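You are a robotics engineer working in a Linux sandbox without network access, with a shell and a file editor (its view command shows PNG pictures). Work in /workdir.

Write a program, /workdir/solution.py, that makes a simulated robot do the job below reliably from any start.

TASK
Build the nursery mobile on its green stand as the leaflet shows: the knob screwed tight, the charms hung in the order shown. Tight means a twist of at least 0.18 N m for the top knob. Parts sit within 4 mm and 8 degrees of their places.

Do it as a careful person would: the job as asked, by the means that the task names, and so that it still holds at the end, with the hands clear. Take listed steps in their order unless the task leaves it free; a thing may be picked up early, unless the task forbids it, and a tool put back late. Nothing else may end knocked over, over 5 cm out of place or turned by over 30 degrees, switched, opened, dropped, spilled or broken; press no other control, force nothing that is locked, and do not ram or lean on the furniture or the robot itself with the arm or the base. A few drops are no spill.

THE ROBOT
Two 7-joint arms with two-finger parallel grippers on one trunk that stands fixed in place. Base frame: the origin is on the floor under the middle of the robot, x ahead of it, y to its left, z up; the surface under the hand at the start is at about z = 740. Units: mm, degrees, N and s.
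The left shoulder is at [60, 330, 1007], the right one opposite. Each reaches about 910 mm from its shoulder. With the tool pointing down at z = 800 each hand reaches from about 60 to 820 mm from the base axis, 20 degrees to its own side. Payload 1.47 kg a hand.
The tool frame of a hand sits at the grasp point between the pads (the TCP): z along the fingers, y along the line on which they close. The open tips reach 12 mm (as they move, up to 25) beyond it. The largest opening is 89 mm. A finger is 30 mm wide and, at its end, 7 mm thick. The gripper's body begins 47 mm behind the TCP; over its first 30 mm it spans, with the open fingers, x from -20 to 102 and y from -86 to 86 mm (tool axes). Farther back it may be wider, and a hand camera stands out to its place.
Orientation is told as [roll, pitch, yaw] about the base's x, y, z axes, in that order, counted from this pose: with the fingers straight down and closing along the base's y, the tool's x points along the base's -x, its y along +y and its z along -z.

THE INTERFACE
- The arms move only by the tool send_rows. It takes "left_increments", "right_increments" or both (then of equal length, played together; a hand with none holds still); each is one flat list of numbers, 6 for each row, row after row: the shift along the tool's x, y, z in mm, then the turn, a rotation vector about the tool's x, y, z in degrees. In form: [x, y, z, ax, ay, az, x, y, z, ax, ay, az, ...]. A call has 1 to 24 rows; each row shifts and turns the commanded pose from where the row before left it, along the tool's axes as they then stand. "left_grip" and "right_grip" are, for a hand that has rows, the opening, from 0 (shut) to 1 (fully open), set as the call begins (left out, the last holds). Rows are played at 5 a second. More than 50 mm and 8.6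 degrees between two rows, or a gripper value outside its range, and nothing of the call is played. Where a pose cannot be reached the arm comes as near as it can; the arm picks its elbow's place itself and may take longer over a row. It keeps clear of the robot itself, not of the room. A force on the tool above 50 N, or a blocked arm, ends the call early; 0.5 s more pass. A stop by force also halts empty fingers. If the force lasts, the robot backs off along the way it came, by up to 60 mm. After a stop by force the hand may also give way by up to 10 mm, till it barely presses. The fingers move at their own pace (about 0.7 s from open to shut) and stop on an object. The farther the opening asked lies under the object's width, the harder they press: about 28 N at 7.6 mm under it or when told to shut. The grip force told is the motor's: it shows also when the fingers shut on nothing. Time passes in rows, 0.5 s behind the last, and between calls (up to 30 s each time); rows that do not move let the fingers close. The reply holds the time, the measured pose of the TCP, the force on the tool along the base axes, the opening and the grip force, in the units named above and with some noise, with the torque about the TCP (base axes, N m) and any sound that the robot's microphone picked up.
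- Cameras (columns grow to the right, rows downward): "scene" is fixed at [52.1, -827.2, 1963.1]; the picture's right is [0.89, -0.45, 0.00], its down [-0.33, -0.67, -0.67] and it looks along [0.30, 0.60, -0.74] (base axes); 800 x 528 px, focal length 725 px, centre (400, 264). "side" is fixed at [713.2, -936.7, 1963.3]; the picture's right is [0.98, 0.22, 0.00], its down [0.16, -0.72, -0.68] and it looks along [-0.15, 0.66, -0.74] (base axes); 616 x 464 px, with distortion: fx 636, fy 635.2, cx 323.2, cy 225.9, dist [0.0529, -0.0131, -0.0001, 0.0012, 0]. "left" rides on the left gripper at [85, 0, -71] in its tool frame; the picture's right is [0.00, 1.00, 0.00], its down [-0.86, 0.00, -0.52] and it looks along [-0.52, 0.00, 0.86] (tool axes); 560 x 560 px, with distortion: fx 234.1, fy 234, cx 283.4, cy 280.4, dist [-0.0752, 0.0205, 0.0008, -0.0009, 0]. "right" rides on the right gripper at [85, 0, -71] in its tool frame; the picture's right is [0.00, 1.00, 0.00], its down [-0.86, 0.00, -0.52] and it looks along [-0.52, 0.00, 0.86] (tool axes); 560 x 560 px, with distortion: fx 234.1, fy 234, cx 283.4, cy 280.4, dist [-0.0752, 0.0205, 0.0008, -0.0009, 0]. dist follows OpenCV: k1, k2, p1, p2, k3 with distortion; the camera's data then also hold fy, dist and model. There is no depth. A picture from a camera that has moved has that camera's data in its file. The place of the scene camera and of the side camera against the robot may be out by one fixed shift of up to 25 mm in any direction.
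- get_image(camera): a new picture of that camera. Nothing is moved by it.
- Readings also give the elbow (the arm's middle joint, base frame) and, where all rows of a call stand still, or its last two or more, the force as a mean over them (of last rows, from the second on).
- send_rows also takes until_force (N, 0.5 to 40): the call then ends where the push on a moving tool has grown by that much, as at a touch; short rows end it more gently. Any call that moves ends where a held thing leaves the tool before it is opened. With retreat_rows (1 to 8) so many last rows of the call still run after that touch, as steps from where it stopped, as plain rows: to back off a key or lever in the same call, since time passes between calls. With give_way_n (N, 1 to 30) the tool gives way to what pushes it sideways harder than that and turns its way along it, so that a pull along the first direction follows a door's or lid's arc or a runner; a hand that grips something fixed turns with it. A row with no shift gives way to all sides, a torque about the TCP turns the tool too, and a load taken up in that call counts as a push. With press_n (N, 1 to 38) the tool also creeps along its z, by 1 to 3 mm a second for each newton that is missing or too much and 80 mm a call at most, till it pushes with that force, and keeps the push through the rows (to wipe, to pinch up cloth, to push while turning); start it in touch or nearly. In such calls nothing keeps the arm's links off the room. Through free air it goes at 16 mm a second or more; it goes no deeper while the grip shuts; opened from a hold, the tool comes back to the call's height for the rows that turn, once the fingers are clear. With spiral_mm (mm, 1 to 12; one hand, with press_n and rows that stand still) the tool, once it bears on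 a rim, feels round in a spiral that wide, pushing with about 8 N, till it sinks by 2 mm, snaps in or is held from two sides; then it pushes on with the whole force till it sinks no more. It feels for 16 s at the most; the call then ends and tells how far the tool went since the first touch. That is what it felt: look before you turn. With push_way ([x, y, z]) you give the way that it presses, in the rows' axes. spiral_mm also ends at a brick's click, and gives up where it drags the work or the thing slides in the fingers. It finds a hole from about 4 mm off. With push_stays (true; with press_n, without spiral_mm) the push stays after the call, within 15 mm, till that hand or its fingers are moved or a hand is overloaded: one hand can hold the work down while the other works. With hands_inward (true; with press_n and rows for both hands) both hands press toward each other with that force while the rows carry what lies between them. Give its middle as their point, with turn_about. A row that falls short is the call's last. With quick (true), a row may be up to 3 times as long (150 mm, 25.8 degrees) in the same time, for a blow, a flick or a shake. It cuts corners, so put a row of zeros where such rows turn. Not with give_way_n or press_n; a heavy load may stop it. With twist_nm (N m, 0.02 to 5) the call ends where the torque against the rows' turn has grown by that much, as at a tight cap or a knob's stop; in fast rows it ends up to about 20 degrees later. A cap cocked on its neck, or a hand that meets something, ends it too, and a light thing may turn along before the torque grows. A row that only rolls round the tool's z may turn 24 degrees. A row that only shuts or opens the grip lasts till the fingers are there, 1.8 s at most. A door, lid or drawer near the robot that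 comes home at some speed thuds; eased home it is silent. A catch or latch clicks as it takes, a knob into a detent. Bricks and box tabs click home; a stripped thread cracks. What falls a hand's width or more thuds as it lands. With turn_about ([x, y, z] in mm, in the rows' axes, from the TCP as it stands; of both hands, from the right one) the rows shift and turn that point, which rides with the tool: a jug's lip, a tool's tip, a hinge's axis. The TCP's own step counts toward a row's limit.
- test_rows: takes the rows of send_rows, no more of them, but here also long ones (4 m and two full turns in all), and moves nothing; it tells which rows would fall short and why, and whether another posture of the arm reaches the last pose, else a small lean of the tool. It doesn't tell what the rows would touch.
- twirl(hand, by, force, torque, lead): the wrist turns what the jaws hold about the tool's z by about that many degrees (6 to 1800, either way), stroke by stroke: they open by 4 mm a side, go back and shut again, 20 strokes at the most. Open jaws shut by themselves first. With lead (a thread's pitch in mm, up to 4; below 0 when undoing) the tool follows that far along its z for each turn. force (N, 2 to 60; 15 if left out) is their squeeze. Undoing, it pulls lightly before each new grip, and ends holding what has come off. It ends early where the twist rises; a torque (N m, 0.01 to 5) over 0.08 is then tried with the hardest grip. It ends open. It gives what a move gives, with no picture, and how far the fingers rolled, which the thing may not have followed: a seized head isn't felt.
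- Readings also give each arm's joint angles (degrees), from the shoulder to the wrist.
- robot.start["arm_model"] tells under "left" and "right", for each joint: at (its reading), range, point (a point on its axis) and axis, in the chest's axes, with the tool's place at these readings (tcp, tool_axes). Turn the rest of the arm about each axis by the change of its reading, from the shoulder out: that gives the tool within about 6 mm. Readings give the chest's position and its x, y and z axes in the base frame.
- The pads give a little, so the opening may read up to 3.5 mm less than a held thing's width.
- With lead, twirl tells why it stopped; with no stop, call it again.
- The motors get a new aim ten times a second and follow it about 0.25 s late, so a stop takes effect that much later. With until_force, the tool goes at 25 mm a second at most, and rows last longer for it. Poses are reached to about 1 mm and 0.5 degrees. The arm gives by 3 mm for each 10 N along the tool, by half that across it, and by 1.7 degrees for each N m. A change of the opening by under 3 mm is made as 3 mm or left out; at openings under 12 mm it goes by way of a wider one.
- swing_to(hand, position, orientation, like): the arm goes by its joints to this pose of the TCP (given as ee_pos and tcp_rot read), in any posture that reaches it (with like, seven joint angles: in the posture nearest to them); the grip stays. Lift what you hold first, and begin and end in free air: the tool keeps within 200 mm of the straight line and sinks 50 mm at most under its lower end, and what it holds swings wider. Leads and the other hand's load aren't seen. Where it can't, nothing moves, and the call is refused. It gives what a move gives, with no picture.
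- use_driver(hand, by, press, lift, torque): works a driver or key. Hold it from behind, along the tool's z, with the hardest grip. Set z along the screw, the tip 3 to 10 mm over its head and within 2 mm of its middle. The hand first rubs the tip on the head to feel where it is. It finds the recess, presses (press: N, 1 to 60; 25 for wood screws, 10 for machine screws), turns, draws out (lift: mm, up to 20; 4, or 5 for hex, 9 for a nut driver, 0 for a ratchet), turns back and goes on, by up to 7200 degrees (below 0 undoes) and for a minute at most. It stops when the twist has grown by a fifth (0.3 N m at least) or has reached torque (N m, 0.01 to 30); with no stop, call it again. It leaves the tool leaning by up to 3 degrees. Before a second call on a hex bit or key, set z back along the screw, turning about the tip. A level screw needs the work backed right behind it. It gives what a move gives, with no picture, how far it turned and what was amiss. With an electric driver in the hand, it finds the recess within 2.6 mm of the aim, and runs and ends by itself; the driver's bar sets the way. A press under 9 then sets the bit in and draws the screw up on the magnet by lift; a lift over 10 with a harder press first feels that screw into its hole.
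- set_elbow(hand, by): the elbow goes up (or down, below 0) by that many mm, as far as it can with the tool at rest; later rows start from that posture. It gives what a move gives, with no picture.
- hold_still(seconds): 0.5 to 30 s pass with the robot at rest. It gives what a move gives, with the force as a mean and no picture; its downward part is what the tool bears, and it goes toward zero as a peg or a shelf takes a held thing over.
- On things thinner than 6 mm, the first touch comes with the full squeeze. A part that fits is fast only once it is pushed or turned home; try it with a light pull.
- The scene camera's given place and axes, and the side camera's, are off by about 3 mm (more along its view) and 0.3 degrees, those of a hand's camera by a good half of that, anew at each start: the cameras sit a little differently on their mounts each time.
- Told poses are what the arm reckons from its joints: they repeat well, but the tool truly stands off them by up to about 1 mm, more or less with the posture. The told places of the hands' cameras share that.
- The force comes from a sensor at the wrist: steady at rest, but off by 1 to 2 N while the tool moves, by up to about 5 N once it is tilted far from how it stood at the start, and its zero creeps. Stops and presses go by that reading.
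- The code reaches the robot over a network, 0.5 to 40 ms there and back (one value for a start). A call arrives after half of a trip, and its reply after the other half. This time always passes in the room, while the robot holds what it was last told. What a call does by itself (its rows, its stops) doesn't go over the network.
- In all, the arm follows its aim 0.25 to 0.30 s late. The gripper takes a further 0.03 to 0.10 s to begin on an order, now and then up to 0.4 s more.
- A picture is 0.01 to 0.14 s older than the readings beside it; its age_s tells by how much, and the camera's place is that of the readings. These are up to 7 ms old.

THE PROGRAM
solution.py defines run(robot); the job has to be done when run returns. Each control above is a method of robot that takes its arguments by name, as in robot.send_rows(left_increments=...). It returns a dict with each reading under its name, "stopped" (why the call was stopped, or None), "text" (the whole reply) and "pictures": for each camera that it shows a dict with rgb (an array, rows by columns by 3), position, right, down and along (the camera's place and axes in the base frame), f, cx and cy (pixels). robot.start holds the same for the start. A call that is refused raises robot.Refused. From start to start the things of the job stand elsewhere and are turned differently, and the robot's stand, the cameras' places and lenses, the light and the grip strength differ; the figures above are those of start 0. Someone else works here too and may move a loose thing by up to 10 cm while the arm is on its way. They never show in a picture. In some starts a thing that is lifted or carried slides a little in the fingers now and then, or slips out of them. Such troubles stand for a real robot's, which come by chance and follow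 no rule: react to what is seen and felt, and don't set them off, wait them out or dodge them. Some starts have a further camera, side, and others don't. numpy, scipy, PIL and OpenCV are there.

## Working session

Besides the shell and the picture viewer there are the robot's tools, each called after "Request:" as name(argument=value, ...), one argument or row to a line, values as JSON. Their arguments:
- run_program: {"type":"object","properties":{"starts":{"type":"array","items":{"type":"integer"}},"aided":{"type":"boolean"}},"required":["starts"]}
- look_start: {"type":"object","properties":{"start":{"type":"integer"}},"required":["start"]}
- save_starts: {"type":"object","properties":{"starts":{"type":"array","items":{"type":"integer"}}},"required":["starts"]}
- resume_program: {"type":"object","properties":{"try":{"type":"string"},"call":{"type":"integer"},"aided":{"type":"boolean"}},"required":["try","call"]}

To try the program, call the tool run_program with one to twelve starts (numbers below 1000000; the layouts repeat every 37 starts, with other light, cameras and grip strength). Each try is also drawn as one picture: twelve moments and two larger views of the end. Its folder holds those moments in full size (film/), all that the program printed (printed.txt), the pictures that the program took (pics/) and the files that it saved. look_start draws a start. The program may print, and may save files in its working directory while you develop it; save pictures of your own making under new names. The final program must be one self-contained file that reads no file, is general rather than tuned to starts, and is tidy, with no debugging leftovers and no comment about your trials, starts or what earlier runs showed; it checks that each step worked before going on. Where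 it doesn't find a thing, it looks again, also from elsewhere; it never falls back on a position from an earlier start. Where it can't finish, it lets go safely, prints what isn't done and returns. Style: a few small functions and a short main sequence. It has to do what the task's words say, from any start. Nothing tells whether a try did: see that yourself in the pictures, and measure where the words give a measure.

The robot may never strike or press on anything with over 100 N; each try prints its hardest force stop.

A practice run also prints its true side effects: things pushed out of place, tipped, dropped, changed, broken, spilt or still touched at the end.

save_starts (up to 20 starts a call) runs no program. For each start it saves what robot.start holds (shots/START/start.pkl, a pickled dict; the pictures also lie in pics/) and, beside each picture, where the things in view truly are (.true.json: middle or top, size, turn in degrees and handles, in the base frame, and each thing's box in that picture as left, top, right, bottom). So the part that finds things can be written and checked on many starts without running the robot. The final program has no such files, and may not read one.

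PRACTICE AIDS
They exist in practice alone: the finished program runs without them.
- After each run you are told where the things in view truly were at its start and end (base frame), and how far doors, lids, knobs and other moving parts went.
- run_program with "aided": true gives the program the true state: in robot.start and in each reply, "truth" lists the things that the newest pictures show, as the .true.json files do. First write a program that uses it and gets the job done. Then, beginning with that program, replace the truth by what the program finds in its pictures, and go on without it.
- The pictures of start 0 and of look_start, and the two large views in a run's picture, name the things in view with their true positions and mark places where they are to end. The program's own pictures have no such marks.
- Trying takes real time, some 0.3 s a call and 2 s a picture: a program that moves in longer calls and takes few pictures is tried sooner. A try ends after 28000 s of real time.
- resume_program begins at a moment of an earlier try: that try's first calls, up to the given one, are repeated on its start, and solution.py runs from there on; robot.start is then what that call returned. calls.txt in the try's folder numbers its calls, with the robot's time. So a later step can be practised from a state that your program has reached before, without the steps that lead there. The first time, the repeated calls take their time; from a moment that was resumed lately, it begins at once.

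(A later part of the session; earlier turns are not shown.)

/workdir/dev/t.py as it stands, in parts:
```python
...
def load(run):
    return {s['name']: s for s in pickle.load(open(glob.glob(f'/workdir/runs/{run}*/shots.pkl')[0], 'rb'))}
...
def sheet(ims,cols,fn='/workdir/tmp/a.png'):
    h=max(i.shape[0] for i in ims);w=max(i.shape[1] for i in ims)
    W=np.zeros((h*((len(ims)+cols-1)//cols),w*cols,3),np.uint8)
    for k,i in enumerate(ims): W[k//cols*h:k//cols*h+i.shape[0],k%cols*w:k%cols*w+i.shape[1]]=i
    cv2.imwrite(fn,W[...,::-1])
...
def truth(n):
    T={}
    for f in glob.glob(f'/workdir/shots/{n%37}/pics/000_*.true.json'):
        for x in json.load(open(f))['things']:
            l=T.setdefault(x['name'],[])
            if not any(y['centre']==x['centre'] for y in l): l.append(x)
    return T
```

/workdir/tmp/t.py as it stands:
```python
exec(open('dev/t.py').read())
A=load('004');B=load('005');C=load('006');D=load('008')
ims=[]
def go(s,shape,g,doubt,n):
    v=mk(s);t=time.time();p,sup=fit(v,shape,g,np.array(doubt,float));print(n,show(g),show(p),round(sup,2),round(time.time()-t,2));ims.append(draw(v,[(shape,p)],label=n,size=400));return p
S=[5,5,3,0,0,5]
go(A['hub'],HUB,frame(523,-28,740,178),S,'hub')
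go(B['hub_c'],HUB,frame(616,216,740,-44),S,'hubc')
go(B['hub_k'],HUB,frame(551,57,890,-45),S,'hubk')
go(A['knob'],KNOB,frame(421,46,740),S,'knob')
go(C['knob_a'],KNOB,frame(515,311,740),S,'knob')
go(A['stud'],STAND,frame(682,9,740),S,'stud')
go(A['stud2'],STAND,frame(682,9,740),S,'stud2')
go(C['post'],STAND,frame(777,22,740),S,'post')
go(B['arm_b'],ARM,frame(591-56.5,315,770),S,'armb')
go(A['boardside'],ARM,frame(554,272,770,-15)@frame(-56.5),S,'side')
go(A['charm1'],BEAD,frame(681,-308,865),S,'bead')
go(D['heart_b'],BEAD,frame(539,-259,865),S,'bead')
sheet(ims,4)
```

```bash
cd /workdir; cat dev/t.py; cat dev/base.py; cat dev/e6.py; cat tmp/sv2.py
```

```text
import pickle,sys,time,glob,json
for f in sorted(glob.glob('/workdir/dev/p[1-3]_*.py')): exec(open(f).read())
np.set_printoptions(suppress=True,precision=2,linewidth=200)
def load(run):
    return {s['name']: s for s in pickle.load(open(glob.glob(f'/workdir/runs/{run}*/shots.pkl')[0], 'rb'))}
def mk(s,off=(0,0,0),wood=None):
    r=s['read'];p=s['pic']['position']
    h=min(('left','right'),key=lambda h:np.linalg.norm(np.array(r[h+'_ee_pos'])-p))
    return View(s['pic'],r[h+'_gripper_width'],np.array(off,float),wood)
def draw(v,items,k=3,pad=14,label='',size=None):
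    pts=[]
    for shape,pose in items:
        p,_=shape.outline(apply(inv(pose),v.eye[:3,3])); w=apply(pose,p); s=v.shows(w); pts.append(v.project(w[s]))
    a=np.vstack(pts)
    if len(a)==0: a=np.array([[100,100.],[400,400]])
    lo=np.maximum(a.min(0).astype(int)-pad,0);hi=np.minimum(a.max(0).astype(int)+pad,560)
    if size: k=min(size/(hi-lo))
    im=cv2.resize((v.rgb[lo[1]:hi[1],lo[0]:hi[0]]*255).astype(np.uint8),None,fx=k,fy=k,interpolation=cv2.INTER_CUBIC)
    for q in a: cv2.circle(im,tuple((((q-lo+.5)*k-.5)*16).round().astype(int)),14,(255,0,0),-1,cv2.LINE_AA,4)
    cv2.putText(im,label,(2,11),0,0.4,(255,255,0),1)
    return im
def sheet(ims,cols,fn='/workdir/tmp/a.png'):
    h=max(i.shape[0] for i in ims);w=max(i.shape[1] for i in ims)
    W=np.zeros((h*((len(ims)+cols-1)//cols),w*cols,3),np.uint8)
    for k,i in enumerate(ims): W[k//cols*h:k//cols*h+i.shape[0],k%cols*w:k%cols*w+i.shape[1]]=i
    cv2.imwrite(fn,W[...,::-1])
def show(p): return np.r_[p[:3,3],Rotation.from_matrix(p[:3,:3]).as_euler('xyz',degrees=True)[::-1]]

def surveys():
    out={}
    for f in sorted(glob.glob('/workdir/runs/009_*')+glob.glob('/workdir/runs/01[01]_*'),key=lambda f:int(f.split('start')[1])):
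        out[int(f.split('start')[1])]={s['name']:s for s in pickle.load(open(f+'/shots.pkl','rb'))}
    return out
def truth(n):
    T={}
    for f in glob.glob(f'/workdir/shots/{n%37}/pics/000_*.true.json'):
        for x in json.load(open(f))['things']:
            l=T.setdefault(x['name'],[])
            if not any(y['centre']==x['centre'] for y in l): l.append(x)
    return T
import numpy as np, cv2, pickle
from scipy.spatial.transform import Rotation as Rot
R0 = np.diag([-1.0, 1.0, -1.0])
def rot(rpy): return Rot.from_euler('xyz', rpy, degrees=True).as_matrix() @ R0
def down(yaw): return rot([0, 0, yaw])
def rpy(R): return Rot.from_matrix(R @ R0).as_euler('xyz', degrees=True)
def vec(a): return np.array([np.cos(np.radians(a)), np.sin(np.radians(a)), 0.0])
UP = np.array([0, 0, 1.0])
CAM = np.array([85.0, 0, -71]); ALONG = np.array([-0.517, 0, 0.856])
class Dev:
    def __init__(s, robot):
        s.r = robot; s.last = robot.start; s.T = {}; s.note(robot.start); s.n = 0; s.shots = []
    def note(s, rep):
        if 'left_ee_pos' in rep or 'right_ee_pos' in rep: s.last = {**s.last, **rep}
        t = rep.get('truth')
        if t:
            if isinstance(t, dict): t = t.get('things', t)
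            arms = [x for x in t if x['name'] == 'mobile arm']
            for x in t: s.T[x['name']] = x
            if arms: s.T['arms'] = arms
        return rep
    def pose(s, h): return np.array(s.last[h + '_ee_pos'], float), rot(s.last[h + '_tcp_rot'])
    def rows(s, p, R, p1, R1, step=40, turn=8):
        rv = Rot.from_matrix(R.T @ R1).as_rotvec(degrees=True)
        n = int(max(1, np.ceil(np.linalg.norm(p1 - p) / step), np.ceil(np.linalg.norm(rv) / turn)))
        out = []
        for i in range(n):
            Ri = R @ Rot.from_rotvec(rv * i / n, degrees=True).as_matrix()
            out.append(list(Ri.T @ (p1 - p) / n) + list(rv / n))
        return out
    def send(s, h, rows, grip=None, **k):
        for i in range(0, len(rows), 24):
            a = {h + '_increments': [float(v) for r in rows[i:i + 24] for v in r]}
            if grip is not None: a[h + '_grip'] = float(grip)
            rep = s.note(s.r.send_rows(**a, **k))
            if rep['stopped']: print('STOP', rep['stopped'][:110]); break
        return rep
    def go(s, h, p1, R1=None, step=40, turn=8, grip=None, **k):
        p, R = s.pose(h)
        R1 = R if R1 is None else R1
        p1 = np.array(p1, float)
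        rep = s.send(h, s.rows(p, R, p1, R1, step, turn), grip, **k)
        p, R = s.pose(h)
        if k or rep['stopped'] or np.abs(p - p1).max() > 2: print('go', h, p1.round(1), 'err', (p - p1).round(1), 'F', rep[h + '_contact_force'], 'J', np.round(rep[h + '_joint angles']), 't', rep['time_s'])
        return rep
    def swing(s, h, p1, R1, like=None):
        k = {} if like is None else dict(like=like)
        try:
            rep = s.note(s.r.swing_to(hand=h, position=[float(v) for v in p1], orientation=[float(v) for v in rpy(R1)], **k))
        except s.r.Refused as e:
            print('refused', e); return None
        p, R = s.pose(h)
        print('swing', h, np.round(p1, 1), rpy(R1).round(1), 'err', (p - p1).round(1), 'J', np.round(rep[h + '_joint angles']), 't', rep['time_s'], rep['stopped'])
        return rep
    def pic(s, h, name):
        rep = s.note(s.r.get_image(camera=h))
        P = rep['pictures'][h]
        s.shots.append(dict(name=name, pic=P, truth=rep.get('truth'), read={k: v for k, v in s.last.items() if k not in ('pictures', 'truth')}))
        return P
    def save(s):
        pickle.dump(s.shots, open('shots.pkl', 'wb'))
    def view(s, h, target, R, dist, name, swing=False):
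        p = np.array(target, float) - R @ (CAM + ALONG * dist)
        if swing:
            if s.swing(h, p, R) is None: return
        else: s.go(h, p, R)
        return s.pic(h, name)
class Kin:
    def __init__(s, start, h):
        m = start['arm_model'][h]
        C = np.array(start['chest axes'], float).T; c = np.array(start['chest position'], float)
        s.at = np.array(m['at']); s.lim = np.array(m['range'])
        s.pt = np.array(m['point']) @ C.T + c
        s.ax = np.array(m['axis']) @ C.T; s.ax /= np.linalg.norm(s.ax, axis=1)[:, None]
        s.tcp = C @ m['tcp'] + c; s.R = Rot.from_matrix(C @ np.array(m['tool_axes']).T).as_matrix()
        s.side = 1 if h == 'left' else -1
    def fk(s, q):
        M = Rot.from_rotvec(s.ax * (np.array(q) - s.at)[:, None], degrees=True).as_matrix()
        R = np.eye(3); t = np.zeros(3); P = []; A = []
        for i in range(7):
            P.append(R @ s.pt[i] + t); A.append(R @ s.ax[i])
            t = t + R @ (s.pt[i] - M[i] @ s.pt[i]); R = R @ M[i]
        return R @ s.tcp + t, R @ s.R, np.array(P), np.array(A)
    def ik(s, p, R, q3=0.0, q0=None):
        d = np.array(p) - s.pt[0]; az = np.degrees(np.arctan2(d[1], d[0]))
        q = np.array([-s.side * az - q3, 10, q3, 95, 0, 75, 0.0]) if q0 is None else np.array(q0, float)
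        if q0 is None:
            Rq = s.fk(q)[1]; a = s.fk(q)[3][6]
            q[6] = np.degrees(np.arctan2(np.cross(Rq[:, 1], R[:, 1]) @ a, Rq[:, 1] @ R[:, 1]))
        for it in range(60):
            pq, Rq, P, A = s.fk(q)
            e = np.r_[p - pq, 200 * Rot.from_matrix(R @ Rq.T).as_rotvec()]
            if np.linalg.norm(e) < 0.2: return q
            J = np.vstack([np.cross(A, pq - P).T, 200 * A.T]); J[:, 2] = 0
            dq = np.degrees(J.T @ np.linalg.solve(J @ J.T + 100 * np.eye(6), e))
            q += dq * min(1, 20 / np.abs(dq).max())
        return None
def tool(head, tilt=0): return rot([0, tilt, head + 180])
def wrap(a): return (a + 180) % 360 - 180
class Dev2(Dev):
    def __init__(s, robot):
        Dev.__init__(s, robot)
        st = robot.start
        if 'arm_model' not in st: st = pickle.load(open('/workdir/shots/%d/start.pkl' % START, 'rb'))
        s.K = {h: Kin(st, h) for h in ('left', 'right')}
    def jump(s, h, p, R):
        q = s.K[h].ik(np.array(p, float), R)
        return s.swing(h, p, R, None if q is None else [float(v) for v in q])
    def grip(s, h, w):
        rep = s.send(h, [[0] * 6], grip=w / 89)
        print('grip', h, w, rep[h + '_gripper_width'], rep[h + '_finger_force'], rep[h + '_contact_force'], rep['time_s'])
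    def still(s, h, t=0.6):
        rep = s.note(s.r.hold_still(seconds=t)); print('still', rep[h + '_ee_pos'], rep[h + '_contact_force'], rep[h + '_torque'])
    def tell(s, *names):
        for n in names:
            for x in s.last.get('truth', []):
                if x['name'] == n and (n != 'mobile arm' or x['centre'][2] > 780): print('   truth', n, x['centre'], x['yaw'], x['tilt'], x['foot_top_z'])
    def say(s, rep):
        print('  |', ' | '.join(l for l in rep['text'].split('\n') if not l.startswith(('right_', 'chest', 'left_elbow', 'left_joint', 'left joints', 'left_tcp'))))
    def settle(s, h, p, R):
        for i in range(3):
            s.go(h, p, R)
            if np.abs(s.pose(h)[0] - p).max() < 0.35: break
np.set_printoptions(suppress=True, precision=1)
START = 13
def run(robot):
    import sys, io
    sys.stdout = io.StringIO()
    d = Dev2(robot); L = 'left'; Rr = 'right'
    try:
        order = [L, Rr] if robot.start['left_ee_pos'][1] < 150 else [Rr, L]
        for h in order: d.jump(h, [510, 380 if h == L else -330, 1090], tool(0, 15))
        d.pic(L, 'L'); d.pic(Rr, 'R')
        d.go(L, [510, 70, 1090], tool(0, 15)); d.pic(L, 'M')
        d.go(L, [660, 300, 1090], tool(0, 55)); d.pic(L, 'leaf')
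    finally:
        d.save(); sys.stdout = sys.__stdout__
import time; t0=time.time()
exec(open('/workdir/dev/t.py').read()); print('import',time.time()-t0)
OFF=pickle.load(open('tmp/off.pkl','rb'));LF=pickle.load(open('tmp/leaflets.pkl','rb'))
S=surveys(); FLAT=[10,10,0,0,0,10]
def turned(z,yaws): return [frame(z=z,yaw=a) for a in yaws]
for n,sh in S.items():
    t0=time.time();T=truth(n)
    w=mk(sh['M']).wood
    V=[mk(sh[k],OFF[n][k=='R'],None if k=='R' else w) for k in ('L','M','R','leaf')]
    xs,ys=np.arange(250,900,5.),np.arange(-600,900,5.)
    wood=np.any([v.coloured(box(xs,ys,[TABLE]),'wood') for v in V],axis=0).reshape(len(xs),-1)
    front=xs[wood.sum(1)>0.4*wood.sum(1).max()][0]; left=ys[wood.sum(0)>20][-1]
    def find(shape,colour,rests,area,covers,count=2,cell=2.5):
        ms=[match(v,shape,colour,g,[4*cell,4*cell,0,0,0,10],covers=covers,spread=1.6*cell) for v in V for g in guesses(v,shape,colour,rests,area,covers,count,cell)]
        return sorted([(s*np.any([v.coloured(apply(p,shape.core),colour,covers) for v in V],axis=0).mean(),p) for s,p in ms],key=lambda m:-m[0])
    def rep(ms,truths):
        good=[m for m in ms if min(norm(m[1][:2,3]-t) for t in truths)<12]; bad=[m[0] for m in ms if not any(m is g for g in good)]
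        per=[max([(m[0],norm(m[1][:2,3]-t)) for m in good if norm(m[1][:2,3]-t)<12],default=(0,99)) for t in truths]
        return '%.2f/%.2f e%.0f'%(min(p[0] for p in per),max(bad,default=0),max(p[1] for p in per))
    lf=find(LEAFLET,'white',turned(TABLE,range(-20,21,4)),(650,950,0,left),[],1,5)
    x,y,a=LF[n]; out=[rep(lf,[apply(frame(x,y,0,a+90),[-93,0,0])[:2]])]
    cov=[(LEAFLET,lf[0][1])]; area=(front-20,900,-600,left)
    c=np.mean([T[c+' charm'][0]['centre'][:2] for c in CHARMS],0)
    row=find(BEAD_ROW,' '.join(CHARMS),turned(865,range(-45,46,3)),area,cov,2); out.append(rep(row,[c]))
    out.append(str([int(np.argmax([sum(v.coloured(apply(row[0][1]@frame(y=y),BEAD.core),c).sum() for v in V) for y in SLOTS])) for c in CHARMS]))
    out.append('%.1f %.1f'%(yaw_of(lf[0][1])-a-90,yaw_of(row[0][1])-T['moon charm'][0]['yaw']-90))
    print(n,out[0],out[1],apply(inv(frame(x,y,740,a+90)@frame(-93)),lf[0][1][:3,3])[:2].round())
```

View /workdir/start0/pics/000_scene.png

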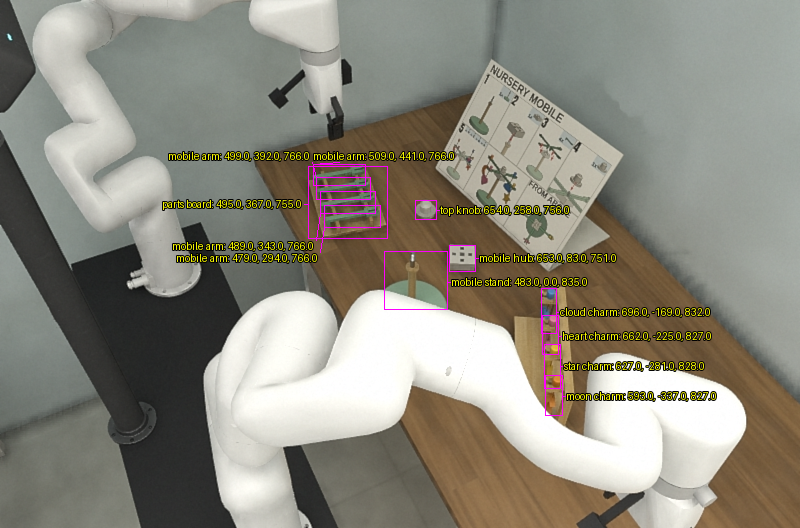

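```bash
cd /workdir; cat dev/e4.py dev/e5.py; cat runs/006*/printed.txt | head -80; cat runs/008*/printed.txt | head -80; ls runs | head -20
```

```text
START = 13
def run(robot):
    print([k for k in robot.start])
    d = Dev2(robot); T = d.T; L = 'left'; Rr = 'right'
    Z = lambda p, z: np.array([p[0], p[1], z], float)
    try:
        d.still(L)
        for i in range(8):
            rep = d.note(robot.twirl(hand=L, by=360, torque=0.25, lead=1.5)); d.say(rep); d.pic(L, 'tw%d' % i); d.tell('top knob', 'mobile hub', 'mobile stand')
            if rep['stopped']: break
    finally:
        d.save()
START = 13
def run(robot):
    d = Dev2(robot); T = d.T; L = 'left'; Rr = 'right'
    Z = lambda p, z: np.array([p[0], p[1], z], float)
    try:
        d.grip(L, 0)
        for tw in (0.15, 0.22, 0.3):
            d.still(L)
            rep = d.send(L, [[0, 0, 0, 0, 0, 1.0]] * 24, twist_nm=tw); print(rep['left_tcp_rot'], rep['left_torque']); d.pic(L, 'tq'); d.tell('top knob', 'mobile stand')
            d.grip(L, 40); d.still(L); d.grip(L, 0)
        d.grip(L, 45)
        p, R = d.pose(L); d.go(L, Z(p, 1020)); d.pic(L, 'x'); d.jump(L, [450, 400, 1050], tool(0))
        c = Z(T['mobile hub']['centre'], 0); F = T['mobile hub']['yaw']
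        for name, A in (('heart', F + 180), ('star', F - 90)):
            b = Z([x for x in robot.start['truth'] + list(T.values())[:0] if x['name'] == name + ' charm'][0]['centre'], 877) if 0 else Z({'heart': (539, -259), 'star': (539, -325)}[name], 877)
            R = tool(0, 15); off = -20 * R[:, 2]
            d.go(Rr, b + off + [0, 0, 120], R, grip=36 / 89); d.pic(Rr, name + '_a'); d.go(Rr, b + off + [0, 0, 25], R); d.pic(Rr, name + '_b')
            d.settle(Rr, b + off, R); d.grip(Rr, 0); d.pic(Rr, name + '_c')
            d.go(Rr, b + off + [0, 0, 6], R); d.go(Rr, b + off + [-32, 0, 6], R, step=8, until_force=4); d.go(Rr, b + off + [-40, 0, 200], R); d.pic(Rr, name + '_d'); d.tell(name + ' charm', 'charm stand')
            R = tool(F, 15); off = -20 * R[:, 2]
            seat = Z(c + 120 * vec(A), 934) + off; out = seat + vec(A) * 60
            d.go(Rr, out + [0, 0, 140], R); d.go(Rr, out + [0, 0, 6], R); d.pic(Rr, name + '_e')
            d.settle(Rr, seat + vec(A) * 28 + [0, 0, 6], R); d.pic(Rr, name + '_f')
            d.go(Rr, seat + [0, 0, 6], R, step=4, until_force=4); d.pic(Rr, name + '_g')
            d.go(Rr, seat + [0, 0, -2], R, step=2, until_force=3); d.pic(Rr, name + '_h'); d.tell(name + ' charm')
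            d.grip(Rr, 30); d.go(Rr, d.pose(Rr)[0] + [0, 0, 50]); d.pic(Rr, name + '_i'); d.tell(name + ' charm', 'mobile hub')
            d.go(Rr, d.pose(Rr)[0] + [0, 0, 40])
    finally:
        d.save()
swing left [ 480  300 1050] [  0.   0. 180.] err [-0.4  0.3 -0.2] J [  8. -11.  -4. 115.  -1.  76.   5.] t 3.5 None
swing right [ 480 -350 1050] [  0.   0. 180.] err [ 0.  -0.1  0.6] J [  1. -12.  -3. 115.  -0.  76.  -2.] t 7.0 None
still [771.2, 24.2, 878.7] [-0.2, 0.9, 0.1] [-0.09, -0.01, -0.05]
grip left 0 25.3 27.4 [-0.8, -1.0, 1.2] 15.5
go left [771.5  24.3 893.4] err [  0.2   4.  -10.8] F [-0.5, 1.0, -13.0] J [18. 48.  7. 72. -9. 31.  6.] t 16.2
still [770.9, 26.0, 888.7] [-0.2, 0.7, -12.7] [-0.03, 0.07, -0.04]
   truth mobile stand [777.0, 24.0, 845.0] 149.0 0 [750.0, 940.0]
STOP stopped in row 7 (left hand): the force on the tool changed by as much as was asked; the commanded pose now li
go left [634.5 132.3 875.4] err [ 0.7 -0.   3.9] F [0.8, 1.1, -10.5] J [  7.  18.  12. 122.  -4.  10.  -2.] t 22.2
grip left 50 49.5 0.1 [0.2, 0.8, 0.1] 23.9
   truth mobile stand [641.0, 130.0, 835.0] 149.0 0 [740.0, 929.0]
grip left 0 56.1 28.3 [-0.2, 0.1, 0.0] 31.3
STOP stopped in row 10 (left hand): the force on the tool changed by as much as was asked; the commanded pose now l
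go left [641. 130. 905.] err [-0.3 -0.1 32.4] F [0.2, -0.3, -0.5] J [11. 30. 10. 81. -6. 69. 22.] t 39.7
  | time_s: 58.2 | left_ee_pos: [639.3, 128.7, 913.8] | left_contact_force: [-0.8, -3.0, 7.6] | left_mean force: [-0.62, -0.96, 6.87] | left_torque: [0.0, -0.06, -0.03] | left_gripper_width: 56.1 | left_finger_force: 28.1 | the left tool went since the first touch: [-1.4, -1.3, -3.9]
grip left 80 79.6 0.1 [0.2, 0.0, -0.1] 60.0
go left [641. 130. 980.] err [-1.7  0.9 -6.3] F [0.1, 0.3, 0.4] J [12. 29. 10. 77. -5. 74. 21.] t 61.1
   truth mobile hub [640.0, 130.0, 901.0] 0.0 0 [890.0, 912.0]
   truth mobile stand [640.0, 129.0, 835.0] 148.0 0 [740.0, 929.0]
go left [696.6 222.8 830. ] err [0.3 2.2 0.5] F [0.2, 0.1, 0.5] J [  2.  43.  11.  79.  -8.  59. -13.] t 64.0
grip left 0 12.1 27.5 [0.1, 0.2, 0.2] 68.8
   truth mobile arm [714.0, 132.0, 931.0] 0.0 0 [916.0, 945.0]
STOP stopped in row 9 (left hand): the force on the tool changed by as much as was asked; the commanded pose now li
go left [699.5 130.  930. ] err [ 0.2 -0.4  3.5] F [-0.2, 0.4, 0.6] J [14. 45.  7. 58. -5. 78. 20.] t 79.2
   truth mobile arm [715.0, 131.0, 908.0] 0.0 0 [894.0, 923.0]
  | time_s: 96.3 | left_ee_pos: [699.2, 130.2, 928.1] | left_contact_force: [-6.0, -2.8, 8.4] | left_mean force: [-1.6, -0.5, 7.77] | left_torque: [-0.06, 0.2, 0.19] | left_gripper_width: 12.1 | left_finger_force: 27.6 | the left tool went since the first touch: [-0.2, 0.2, -5.3]
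grip left 34 33.7 0.1 [0.0, 0.4, -0.1] 98.2
go left [ 699.5  130.  1010. ] err [ 1.7  5.3 -5.8] F [0.0, 0.3, 0.5] J [ 15.  58.   6.  23.  -5. 101.  15.] t 99.5
   truth mobile hub [634.0, 132.0, 902.0] -3.0 2 [889.0, 914.0]
   truth mobile stand [634.0, 132.0, 835.0] 147.0 0 [740.0, 929.0]
   truth mobile arm [709.0, 129.0, 904.0] -3.0 5 [884.0, 924.0]
grip left 0 12.1 27.8 [-0.1, 0.4, -0.1] 108.3
   truth mobile arm [638.0, 207.0, 931.0] 87.0 0 [917.0, 946.0]
   truth mobile arm [709.0, 129.0, 904.0] -3.0 5 [884.0, 924.0]
STOP stopped in row 9 (left hand): the force on the tool changed by as much as was asked; the commanded pose now li
go left [637.1 191.4 930. ] err [-0.2  0.2  2.3] F [-0.4, 0.4, 0.6] J [20. 26. -8. 89.  4. 66. 98.] t 120.7
   truth mobile arm [638.0, 207.0, 908.0] 87.0 0 [894.0, 923.0]
   truth mobile arm [709.0, 129.0, 906.0] -3.0 3 [889.0, 924.0]
  | time_s: 137.8 | left_ee_pos: [638.1, 192.3, 927.2] | left_contact_force: [3.9, -5.2, 6.7] | left_mean force: [0.13, -1.83, 7.67] | left_torque: [-0.22, -0.06, 0.2] | left_gripper_width: 12.1 | left_finger_force: 27.9 | the left tool went since the first touch: [0.5, 0.9, -4.7]
grip left 34 33.7 0.0 [0.0, 0.5, 0.1] 139.7
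go left [ 637.1  191.4 1010. ] err [-1.6  7.9 -7.8] F [0.0, 0.2, -0.5] J [18. 23. -8. 81.  5. 76. 96.] t 140.8
   truth mobile hub [635.0, 127.0, 902.0] -4.0 4 [888.0, 915.0]
   truth mobile stand [635.0, 127.0, 835.0] 148.0 0 [740.0, 929.0]
   truth mobile arm [641.0, 202.0, 904.0] 86.0 6 [883.0, 925.0]
   truth mobile arm [710.0, 122.0, 904.0] -4.0 6 [883.0, 925.0]
go left [ 741.6  311.8 1010. ] err [-6.7 -7.6  0.4] F [-0.5, 0.1, -0.3] J [  1.  56.   5.  26.  -4.  98. -21.] t 145.1
go left [741.6 311.8 791. ] err [ 0.9 -0.8  2.2] F [0.1, 0.0, 0.1] J [  0.  54.   3.  64.  -3.  62. -24.] t 148.3
grip left 0 12.1 27.3 [0.2, 0.2, 0.2] 151.6
go left [ 741.6  311.8 1010. ] err [ -0.    1.3 -19. ] F [0.1, 0.1, 0.2] J [  1.  60.   3.  21.  -3.  99. -25.] t 154.1
   truth mobile arm [630.0, 52.0, 932.0] -94.0 1 [917.0, 947.0]
   truth mobile arm [641.0, 202.0, 904.0] 86.0 6 [883.0, 925.0]
   truth mobile arm [710.0, 122.0, 904.0] -4.0 6 [883.0, 925.0]
STOP stopped in row 9 (left hand): the force on the tool changed by as much as was asked; the commanded pose now li
go left [630.8  67.6 930. ] err [ 0.6 -0.   2.8] F [-0.1, 0.3, 0.8] J [ 13.  34.  17.  77. -10.  71. -64.] t 163.7
   truth mobile arm [631.0, 53.0, 908.0] -94.0 0 [894.0, 923.0]
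   truth mobile arm [639.0, 202.0, 906.0] 87.0 3 [889.0, 924.0]
   truth mobile arm [710.0, 123.0, 906.0] -3.0 3 [889.0, 924.0]
  | time_s: 180.8 | left_ee_pos: [631.7, 66.3, 927.4] | left_contact_force: [1.5, 6.1, 7.2] | left_mean force: [-0.25, 2.65, 7.61] | left_torque: [0.13, -0.04, -0.07] | left_gripper_width: 12.1 | left_finger_force: 27.9 | the left tool went since the first touch: [0.2, -0.9, -4.8]
grip left 34 33.7 0.1 [0.1, 0.3, 0.1] 182.7
go left [ 630.8   67.6 1010. ] err [-3.8 -8.7 -6.3] F [0.3, 0.1, -0.4] J [ 15.  35.  17.  64. -10.  84. -65.] t 183.8
   truth mobile hub [637.0, 132.0, 901.0] -4.0 0 [890.0, 912.0]
   truth mobile stand [637.0, 132.0, 835.0] 148.0 0 [740.0, 929.0]
   truth mobile arm [632.0, 57.0, 907.0] -94.0 3 [889.0, 924.0]
   truth mobile arm [641.0, 206.0, 906.0] 86.0 3 [889.0, 924.0]
   truth mobile arm [711.0, 127.0, 906.0] -4.0 3 [888.0, 924.0]
go left [ 763.6  356.8 1010. ] err [-28.5 -60.7  -1. ] F [-0.1, 0.0, 0.0] J [  2.  58.   4.  22.  -3. 100. -31.] t 187.6
go left [763.6 356.8 791. ] err [ 0.9  0.8 -2.2] F [0.0, 0.1, -0.1] J [ -2.  91.   1.  -3.  -1.  92. -29.] t 192.3
go left [763.6 356.8 791. ] err [2.3 0.2 0.4] F [0.0, 0.3, -0.2] J [ -2.  92.   1.  -4.  -1.  92. -29.] t 193.2
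grip left 0 12.1 27.5 [0.1, 0.3, 0.2] 194.4
go left [ 763.6  356.8 1010. ] err [ -3.5  -0.4 -73.1] F [-0.1, 0.2, -0.8] J [ -2.  64.   1.  23.  -1.  93. -29.] t 196.1
   truth mobile arm [564.0, 138.0, 931.0] 176.0 0 [916.0, 945.0]
   truth mobile arm [632.0, 57.0, 907.0] -94.0 3 [889.0, 924.0]
   truth mobile arm [641.0, 206.0, 906.0] 86.0 3 [889.0, 924.0]
   truth mobile arm [711.0, 127.0, 906.0] -4.0 3 [888.0, 924.0]
STOP stopped in row 4 (left hand): the force on the tool changed by as much as was asked; the commanded pose now li
go left [577.6 136.2 930. ] err [-0.2 -0.4 20. ] F [-0.4, 0.3, -0.1] J [  -4.   18.   28.   99.  -10.   65. -157.] t 205.0
   truth mobile arm [564.0, 138.0, 925.0] 176.0 0 [911.0, 940.0]
   truth mobile arm [632.0, 57.0, 906.0] -94.0 3 [889.0, 924.0]
   truth mobile arm [642.0, 206.0, 906.0] 86.0 3 [889.0, 924.0]
   truth mobile arm [712.0, 126.0, 906.0] -4.0 3 [889.0, 924.0]
grip left 0 27.5 27.6 [0.2, 0.2, 0.2] 405.9
still [636.4, 131.5, 954.3] [0.3, 0.0, 0.2] [0.05, 0.04, 0.01]
STOP stopped in row 2 (left hand): the torque grew by the amount asked; the commanded pose is now the measured one
[0.0, -0.7, 147.5] [0.02, 0.01, -0.13]
   truth top knob [637.0, 132.0, 935.0] -137.0 0 [920.0, 951.0]
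   truth mobile stand [637.0, 132.0, 835.0] 146.0 0 [740.0, 929.0]
grip left 40 39.6 0.1 [0.2, -0.1, 0.0] 408.8
still [636.4, 131.5, 954.2] [0.3, 0.2, 0.3] [-0.04, 0.05, 0.01]
grip left 0 27.5 28.3 [0.3, 0.2, 0.0] 410.8
still [636.5, 131.5, 954.3] [0.3, 0.4, 0.1] [0.01, 0.03, 0.0]
STOP stopped in row 3 (left hand): the torque grew by the amount asked; the commanded pose is now the measured one
[0.0, -0.7, 147.2] [0.04, 0.06, -0.13]
   truth top knob [637.0, 132.0, 935.0] -137.0 0 [920.0, 951.0]
   truth mobile stand [637.0, 132.0, 835.0] 146.0 0 [740.0, 929.0]
grip left 40 39.6 0.0 [-0.1, 0.2, 0.4] 413.8
still [636.5, 131.5, 954.3] [0.1, 0.1, 0.3] [-0.01, 0.03, 0.01]
grip left 0 27.5 27.7 [0.2, 0.1, 0.2] 415.8
still [636.5, 131.5, 954.3] [0.3, 0.3, 0.4] [-0.08, 0.07, 0.03]
STOP stopped in row 6 (left hand): the torque grew by the amount asked; the commanded pose is now the measured one
[0.0, -0.6, 142.5] [0.08, 0.0, -0.08]
   truth top knob [637.0, 132.0, 935.0] -140.0 0 [920.0, 951.0]
   truth mobile stand [637.0, 132.0, 835.0] 146.0 0 [740.0, 929.0]
grip left 40 39.6 0.0 [0.0, 0.2, 0.1] 420.6
still [636.6, 131.4, 954.3] [0.2, 0.1, 0.0] [-0.02, 0.04, 0.01]
grip left 0 27.5 27.9 [0.1, 0.0, 0.3] 422.9
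grip left 45 44.4 0.1 [0.2, 0.2, 0.4] 423.8
swing left [ 450  400 1050] [  0.   0. 180.] err [ 0.3  0.1 -0.2] J [ -9. -16.  -1. 120.  -0.  76. -10.] t 427.4 None
grip right 0 16.1 27.8 [0.3, -0.5, 0.1] 432.9
go right [ 501.8 -259.   902.3] err [-0.1  0.7 -0.4] F [0.6, -0.5, 0.1] J [  5.  -8.   5. 142.  -4.  31.  13.] t 435.4
   truth heart charm [497.0, -260.0, 1027.0] -89.0 0 [971.0, 1082.0]
   truth charm stand [529.0, -292.0, 804.0] -180.0 0 [740.0, 868.0]
go right [513.  149.4 959.3] err [ 0.4  0.9 -0.6] F [0.9, -0.5, -0.3] J [ 32.  35.  28.  76. -31.  68.  72.] t 445.6
go right [513.  149.4 951.3] err [-0.2 -0.   0.6] F [0.4, -0.7, 0.5] J [ 32.  35.  28.  77. -31.  67.  73.] t 447.0
   truth heart charm [518.0, 149.0, 882.0] -97.0 0 [827.0, 938.0]
grip right 30 29.7 0.1 [0.7, -0.9, 0.2] 447.9
   truth heart charm [518.0, 149.0, 882.0] -97.0 0 [827.0, 938.0]
   truth mobile hub [637.0, 132.0, 901.0] -8.0 0 [890.0, 912.0]
grip right 0 16.1 28.0 [0.4, -0.6, 0.4] 456.0
go right [ 501.8 -325.   902.3] err [ 0.3 -0.1  0.4] F [0.4, -1.0, 0.2] J [ -5.  -9.   6. 143.   2.  31.  -1.] t 458.5
   truth star charm [498.0, -324.0, 1028.0] -90.0 1 [973.0, 1083.0]
   truth charm stand [529.0, -292.0, 804.0] -180.0 0 [740.0, 868.0]
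go right [615.2  13.9 959.3] err [ 0.  -0.5 -0.1] F [0.5, -0.8, 0.1] J [ 17.  30.  24.  83. -26.  60.  56.] t 469.4
go right [615.2  13.9 951.3] err [-0.6  0.3 -0. ] F [0.4, -0.3, 0.4] J [ 17.  30.  24.  84. -26.  59.  56.] t 470.7
   truth star charm [620.0, 14.0, 883.0] -98.0 1 [828.0, 938.0]
grip right 30 29.7 0.1 [0.5, -0.6, 0.5] 471.6
   truth star charm [620.0, 13.0, 883.0] -98.0 0 [828.0, 938.0]
   truth mobile hub [637.0, 132.0, 901.0] -8.0 0 [890.0, 912.0]
003_start3
004_start3
005_start12
006_start13
007_start13
008_start13
009_start0
009_start1
009_start10
009_start11
009_start2
009_start3
009_start4
009_start5
009_start6
009_start7
009_start8
009_start9
010_start12
010_start13
```

```bash
cd /workdir; cat > tmp/m.py <<'EOF'
exec(open('/workdir/dev/t.py').read())
A=load('006'); B=load('008')
print(list(A)); print(list(B))
ims=[]
for s,k in [(A,'hub_b'),(A,'hub_c'),(A,'arm1_b'),(A,'arm1_c'),(A,'knob_b'),(A,'knob_c'),(B,'heart_a'),(B,'heart_b'),(B,'heart_d'),(B,'heart_e'),(B,'heart_f'),(B,'heart_i')]:
    if k in s:
        im=cv2.resize(s[k]['pic']['rgb'],(400,400),interpolation=cv2.INTER_AREA).copy(); cv2.putText(im,k,(4,14),0,0.5,(255,255,0),1); ims.append(im)
sheet(ims,4)
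EOF
python3 tmp/m.py; cat dev/e3.py
```

```text
['post', 'post2', 'hub', 'arm0_a', 'arm0_b', 'arm0_c', 'arm1_a', 'arm1_b', 'arm1_c', 'arm2_a', 'arm2_b', 'arm2_c', 'arm3_a', 'arm3_b', 'arm3_c', 'knob_a', 'knob_b', 'knob_c', 'knob_d', 'knob_e']
['tq', 'x', 'heart_a', 'heart_b', 'heart_c', 'heart_d', 'heart_e', 'heart_f', 'heart_g', 'heart_h', 'heart_i', 'star_a', 'star_b', 'star_c', 'star_d', 'star_e', 'star_f', 'star_g', 'star_h', 'star_i']
START = 13
def run(robot):
    d = Dev2(robot); T = d.T; L = 'left'; Rr = 'right'
    Z = lambda p, z: np.array([p[0], p[1], z], float)
    try:
        d.jump(L, [480, 300, 1050], tool(0)); d.jump(Rr, [480, -350, 1050], tool(0))
        st = Z(T['mobile stand']['centre'], 0); R = tool(-23, 30); g = Z(st, 868) - 12 * R[:, 2]
        d.go(L, Z(g - 80 * R[:, 2], 1000), R, grip=.6); d.go(L, g - 80 * R[:, 2], R); d.go(L, g, R); d.pic(L, 'post'); d.still(L); d.grip(L, 0)
        d.go(L, g + [0, 0, 15]); d.still(L); d.tell('mobile stand')
        new = np.array([640, 130, 0]); g = g + new - st
        d.go(L, g + [0, 0, 15], step=25); d.go(L, g - [0, 0, 3], step=3, until_force=8); d.grip(L, 50); d.go(L, g - 80 * R[:, 2]); d.pic(L, 'post2'); d.tell('mobile stand')
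        d.go(L, Z(g - 80 * R[:, 2], 1000))
        st = Z(T['mobile stand']['centre'], 0)
        hb = np.array(T['mobile hub']['centre']); H = T['mobile hub']['yaw']
        d.go(L, Z(hb, 1000), tool(H), grip=1); d.go(L, Z(hb, 768.5)); d.grip(L, 0); d.go(L, Z(hb, 1000))
        F = 0
        d.go(L, Z(st, 980), tool(F)); d.settle(L, Z(st, 965), tool(F)); d.go(L, Z(st, 905), step=4, until_force=4)
        d.say(d.send(L, [[0] * 6] * 5, press_n=8, spiral_mm=3)); d.grip(L, 80); d.go(L, Z(st, 980)); d.pic(L, 'hub'); d.tell('mobile hub', 'mobile stand')
        arms = sorted([x for x in robot.start['truth'] if x['name'] == 'mobile arm'], key=lambda x: x['centre'][1])
        for k, a in enumerate(arms):
            c = np.array(a['centre']); H = a['yaw']; g = c - 15 * vec(H)
            d.go(L, Z(g, 1010), tool(H), grip=34 / 89); d.go(L, Z(g, 830)); d.settle(L, Z(g, 791), tool(H)); d.grip(L, 0); d.go(L, Z(g, 1010))
            A = T['mobile hub']['yaw']; want = F + [0, 90, -90, -180][k]; A = want + (A - want + 45) % 90 - 45
            hc = Z(T['mobile hub']['centre'], 0)
            g = hc + vec(A) * (18 + 41.5)
            d.go(L, Z(g, 1010), tool((A + H) / 2)); d.go(L, Z(g, 980), tool(A)); d.settle(L, Z(g, 956), tool(A)); d.pic(L, 'arm%d_a' % k); d.tell('mobile arm')
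            d.go(L, Z(g, 930), step=3, until_force=4); d.tell('mobile arm')
            d.say(d.send(L, [[0] * 6] * 5, press_n=8, spiral_mm=3)); d.pic(L, 'arm%d_b' % k)
            d.grip(L, 34); d.go(L, Z(g, 1010)); d.pic(L, 'arm%d_c' % k); d.tell('mobile hub', 'mobile stand', 'mobile arm')
            d.go(L, Z(g, 1010), tool((A + H) / 2))
        kn = np.array(T['top knob']['centre'])
        d.go(L, Z(kn, 1010), tool(0), grip=.6); d.go(L, Z(kn, 830)); d.settle(L, Z(kn, 773), tool(0)); d.pic(L, 'knob_a'); d.grip(L, 0); d.go(L, Z(kn, 1010)); d.pic(L, 'knob_b'); d.tell('top knob')
        st = Z(T['mobile stand']['centre'], 0)
        d.go(L, Z(st, 1000), tool(0)); d.pic(L, 'knob_c'); d.settle(L, Z(st, 968), tool(0)); d.pic(L, 'knob_d'); d.tell('top knob')
        d.go(L, Z(st, 945), step=2, until_force=4); d.pic(L, 'knob_e'); d.tell('top knob')
    finally:
        d.save()
```

View /workdir/tmp/a.png

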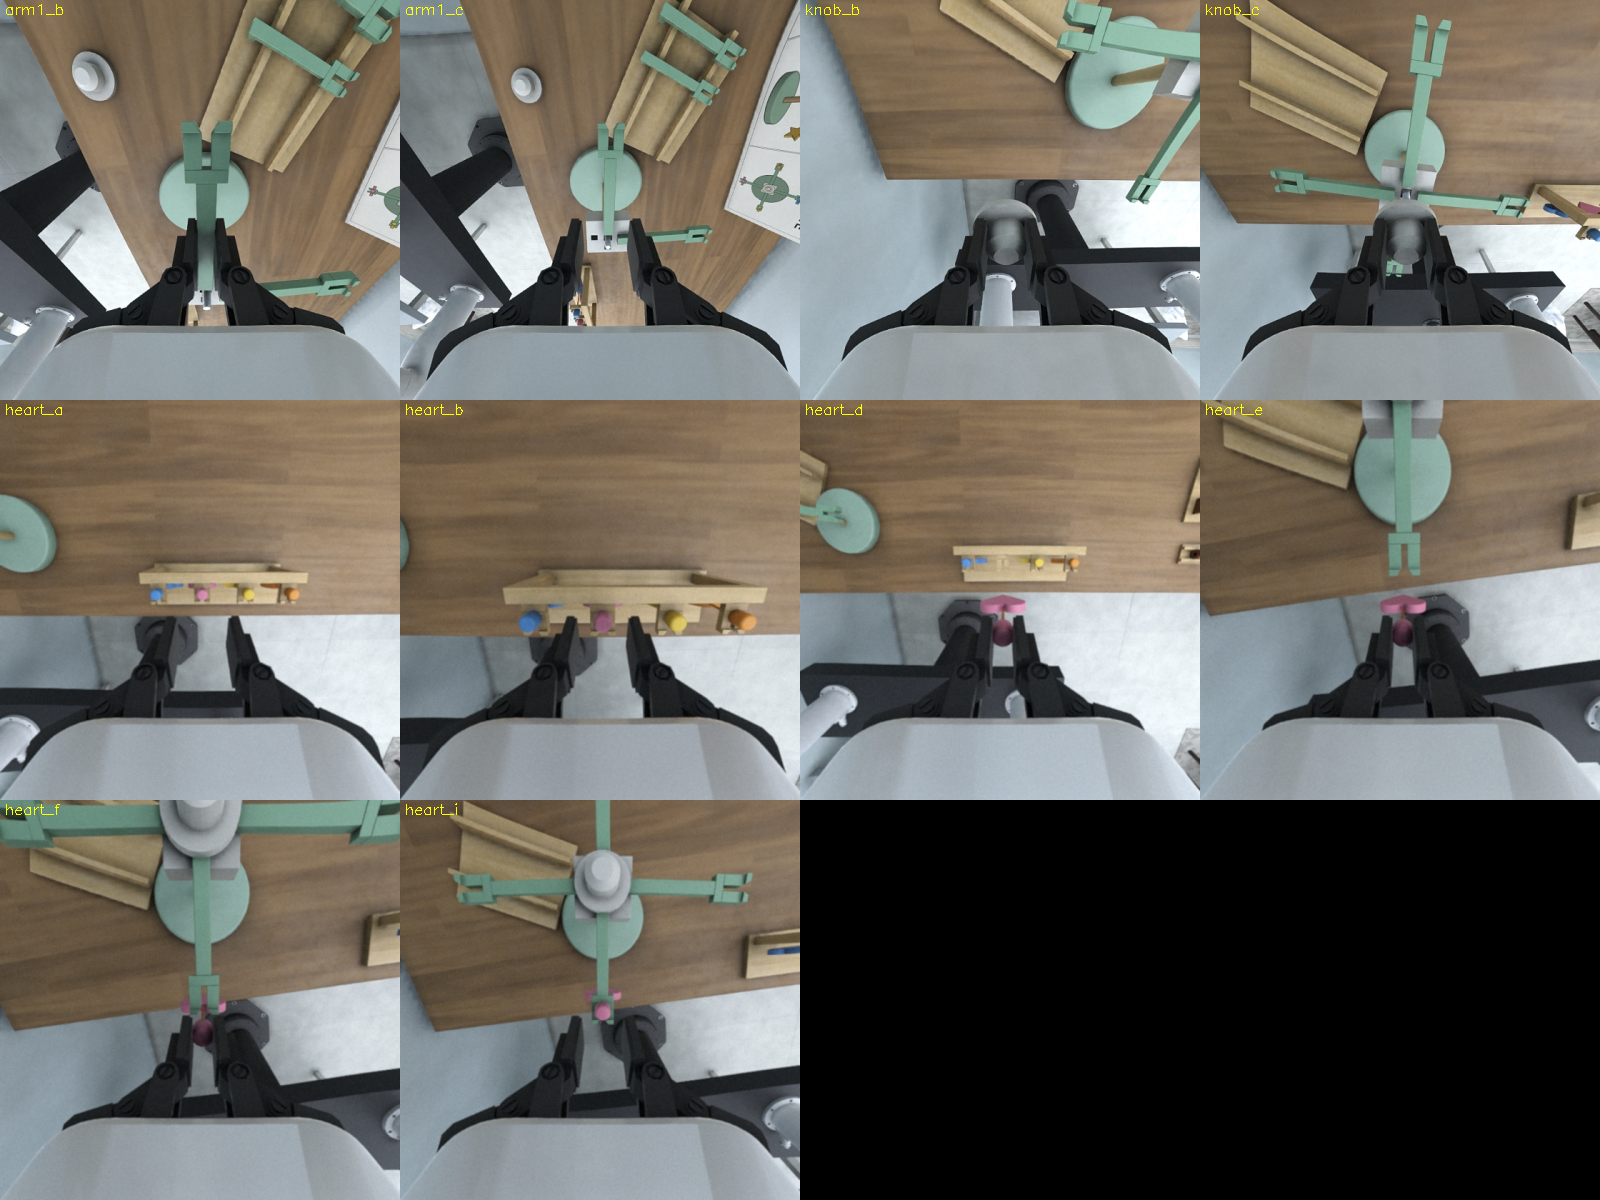

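```bash
cd /workdir; cat > tmp/m.py <<'EOF'
exec(open('/workdir/dev/t.py').read())
C=[];
for n in range(37):
    s=pickle.load(open(f'shots/{n}/start.pkl','rb')); m=s['arm_model']['left']
    A=np.array(s['chest axes']).T
    C.append(np.r_[s['chest position'],np.degrees(A[1,0]),A@m['point'][1]+s['chest position'],s['left_ee_pos'],s['right_ee_pos']])
C=np.array(C);print(C.min(0));print(C.max(0)); print(m['range'])
T=truth(0)
for k,v in T.items(): print(k,v[0])
EOF
python3 tmp/m.py; cat runs/005*/printed.txt | head -40
```

```text
[  -0.2    -0.2  1006.7     0.     59.67  329.8  1006.7   228.7   106.3   994.9   332.8  -638.4   996.2 ]
[   0.2     0.2  1007.2     0.02   60.1   330.22 1007.2   554.    657.1  1102.6   528.8    -7.5  1102.6 ]
[[-175.0, 175.0], [-116.0, 118.0], [-175.0, 175.0], [-3.0, 181.0], [-175.0, 175.0], [-95.0, 178.0], [-175.0, 175.0]]
mobile stand {'name': 'mobile stand', 'centre': [483.0, 0.0, 835.0], 'size': [150.0, 150.0, 189.0], 'yaw': 163.0, 'tilt': 0, 'foot_top_z': [740.0, 929.0], 'box': [290, 215, 352, 294]}
mobile hub {'name': 'mobile hub', 'centre': [653.0, 83.0, 751.0], 'size': [56.0, 56.0, 22.0], 'yaw': 61.0, 'tilt': 0, 'foot_top_z': [740.0, 762.0], 'box': [379, 238, 412, 268]}
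mobile arm {'name': 'mobile arm', 'centre': [509.0, 441.0, 766.0], 'size': [127.0, 24.0, 29.0], 'yaw': -12.0, 'tilt': 0, 'foot_top_z': [752.0, 781.0], 'box': [342, 136, 387, 154]}
star charm {'name': 'star charm', 'centre': [627.0, -281.0, 828.0], 'size': [55.0, 16.0, 109.0], 'yaw': -121.0, 'tilt': 0, 'foot_top_z': [774.0, 883.0], 'box': [354, 344, 366, 382]}
cloud charm {'name': 'cloud charm', 'centre': [696.0, -169.0, 832.0], 'size': [60.0, 16.0, 102.0], 'yaw': -121.0, 'tilt': 0, 'foot_top_z': [781.0, 883.0], 'box': [397, 304, 408, 326]}
moon charm {'name': 'moon charm', 'centre': [593.0, -337.0, 827.0], 'size': [39.0, 16.0, 112.0], 'yaw': -121.0, 'tilt': 0, 'foot_top_z': [771.0, 883.0], 'box': [329, 366, 342, 404]}
heart charm {'name': 'heart charm', 'centre': [662.0, -225.0, 827.0], 'size': [52.0, 16.0, 111.0], 'yaw': -121.0, 'tilt': 0, 'foot_top_z': [772.0, 883.0], 'box': [373, 324, 387, 357]}
top knob {'name': 'top knob', 'centre': [654.0, 258.0, 756.0], 'size': [50.0, 50.0, 31.0], 'yaw': 136.0, 'tilt': 0, 'foot_top_z': [740.0, 771.0], 'box': [396, 196, 415, 213]}
end knob {'name': 'end knob', 'centre': [460.0, -726.0, 761.0], 'size': [26.0, 26.0, 22.0], 'yaw': 28.0, 'tilt': 90, 'foot_top_z': [748.0, 773.0]}
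parts board {'name': 'parts board', 'centre': [495.0, 367.0, 755.0], 'size': [200.0, 150.0, 30.0], 'yaw': -102.0, 'tilt': 0, 'foot_top_z': [740.0, 770.0], 'box': [315, 137, 392, 201]}
ribbon rod {'name': 'ribbon rod', 'centre': [575.0, -759.0, 766.0], 'size': [36.0, 36.0, 139.0], 'yaw': 90.0, 'tilt': 90, 'foot_top_z': [748.0, 784.0]}
knob rest {'name': 'knob rest', 'centre': [460.0, -760.0, 747.0], 'size': [140.0, 52.0, 14.0], 'yaw': -90.0, 'tilt': 0, 'foot_top_z': [740.0, 754.0]}
swing left [ 480  300 1050] [  0.   0. 180.] err [ 0.3 -0.5  0. ] J [  6. -11.  -2. 115.  -0.  76.   4.] t 3.9 None
swing right [ 480 -350 1050] [  0.   0. 180.] err [-0.4 -0.1  0.2] J [ -3. -12.   1. 116.  -0.  76.  -3.] t 7.5 None
go left [616. 216. 851.] [  0.   0. 136.] err [0.6 0.  0. ] [-0.2  0.2  0.1] F [0.0, -0.1, 0.6] w 88.8 J [  9.  26.   3. 102.  -1.  52. -32.] t 9.4
go left [616. 216. 796.] [  0.   0. 136.] err [0.5 0.4 0.7] [ 0.1 -0.4  0.1] F [0.0, -0.2, 0.2] w 88.8 J [  9.  31.   3. 105.  -2.  44. -31.] t 10.4
go left [616.  216.  768.5] [ -0.3   0.2 136.1] err [-0.5 -0.3  0.3] [-0.1 -0.1  0. ] F [-0.1, -0.3, 0.2] w 88.8 J [  9.  34.   3. 105.  -2.  41. -31.] t 11.2
grip left 0 56.0 28.0 [-0.1, -0.4, 0.0] 12.9
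still [615.7, 215.9, 767.9] [-0.3, -0.2, 0.2] [0.04, -0.05, 0.0]
go left [ 616.  216. 1000.] [ -0.3   0.2 136.1] err [-0.8 -0.6  0.6] [0. 0. 0.] F [-0.3, -0.3, -0.3] w 56.0 J [  9.  18.   4.  89.  -1.  73. -31.] t 15.9
still [615.3, 215.6, 1000.1] [-0.3, -0.4, -0.7] [0.05, -0.03, 0.0]
   truth mobile hub [616.0, 215.0, 979.0] -44.0 0 [968.0, 991.0]
go left [ 551.   57. 1000.] [  0.   0. 135.] err [-0.1  0.5 -0.1] [ 0.1 -0.1  0.2] F [0.1, -0.3, -0.4] w 56.0 J [ 20.  17.  10.  90.  -3.  73. -14.] t 18.6
go left [551.  57. 968.] [  0.   0. 135.] err [ 0.4 -0.2  0. ] [ 0.   0.  -0.4] F [-0.1, 0.2, -0.4] w 56.0 J [ 20.  18.  10.  94.  -3.  68. -14.] t 19.6
   truth mobile hub [552.0, 56.0, 947.0] -45.0 0 [936.0, 958.0]
   truth mobile stand [551.0, 57.0, 835.0] -20.0 0 [740.0, 929.0]
STOP stopped in row 9 (left hand): the force on the tool changed by as much as was asked; the commanded pose now lies on the row's line, as far along as the tool got
go left [551.  57. 905.] [  0.   0. 135.] err [ 0.1 -0.1 37.5] [ 0.   0.  -0.4] F [-0.5, 0.4, 0.1] w 56.0 J [ 20.  19.  10.  97.  -4.  64. -14.] t 21.9
time_s: 21.9
left_ee_pos: [551.1, 56.9, 942.5]
left_tcp_rot: [0.0, 0.0, 134.6]
left_contact_force: [-0.5, 0.4, 0.1]
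left_torque: [0.04, 0.0, 0.0]
left_gripper_width: 56.0
left_finger_force: 28.2
left_joint angles: [20.3, 19.0, 10.1, 96.9, -3.7, 64.5, -13.9]
left_elbow: [191.9, 271.0, 1267.1]
right_ee_pos: [480.1, -349.7, 1050.2]
right_tcp_rot: [0.2, 0.0, -179.9]
right_contact_force: [0.1, 0.1, 0.1]
right_torque: [0.0, 0.01, 0.0]
right_gripper_width: 88.8
right_finger_force: 0.0
right_joint angles: [-3.3, -11.4, 0.6, 115.4, -0.1, 76.0, -2.8]
right_elbow: [53.9, -328.9, 1304.9]
left joints allow a turn about the tool's z of: [170.0, -200.0]
chest position: [0.2, 0.0, 1007.0]
chest axes: [[1.0, 0.0, 0.0], [0.0, 1.0, 0.0], [0.0, 0.0, 1.0]]
stopped in row 9 (left hand): the force on the tool changed by as much as was asked; the commanded pose now lies on the row's line, as far along as the tool got
   truth mobile hub [551.0, 56.0, 921.0] -45.0 1 [910.0, 933.0]
   truth mobile stand [551.0, 57.0, 835.0] -20.0 0 [740.0, 929.0]
STOP stopped in row 5 (left hand): it sank and bears again, or is held from two sides; the commanded pose is now the measured one
```

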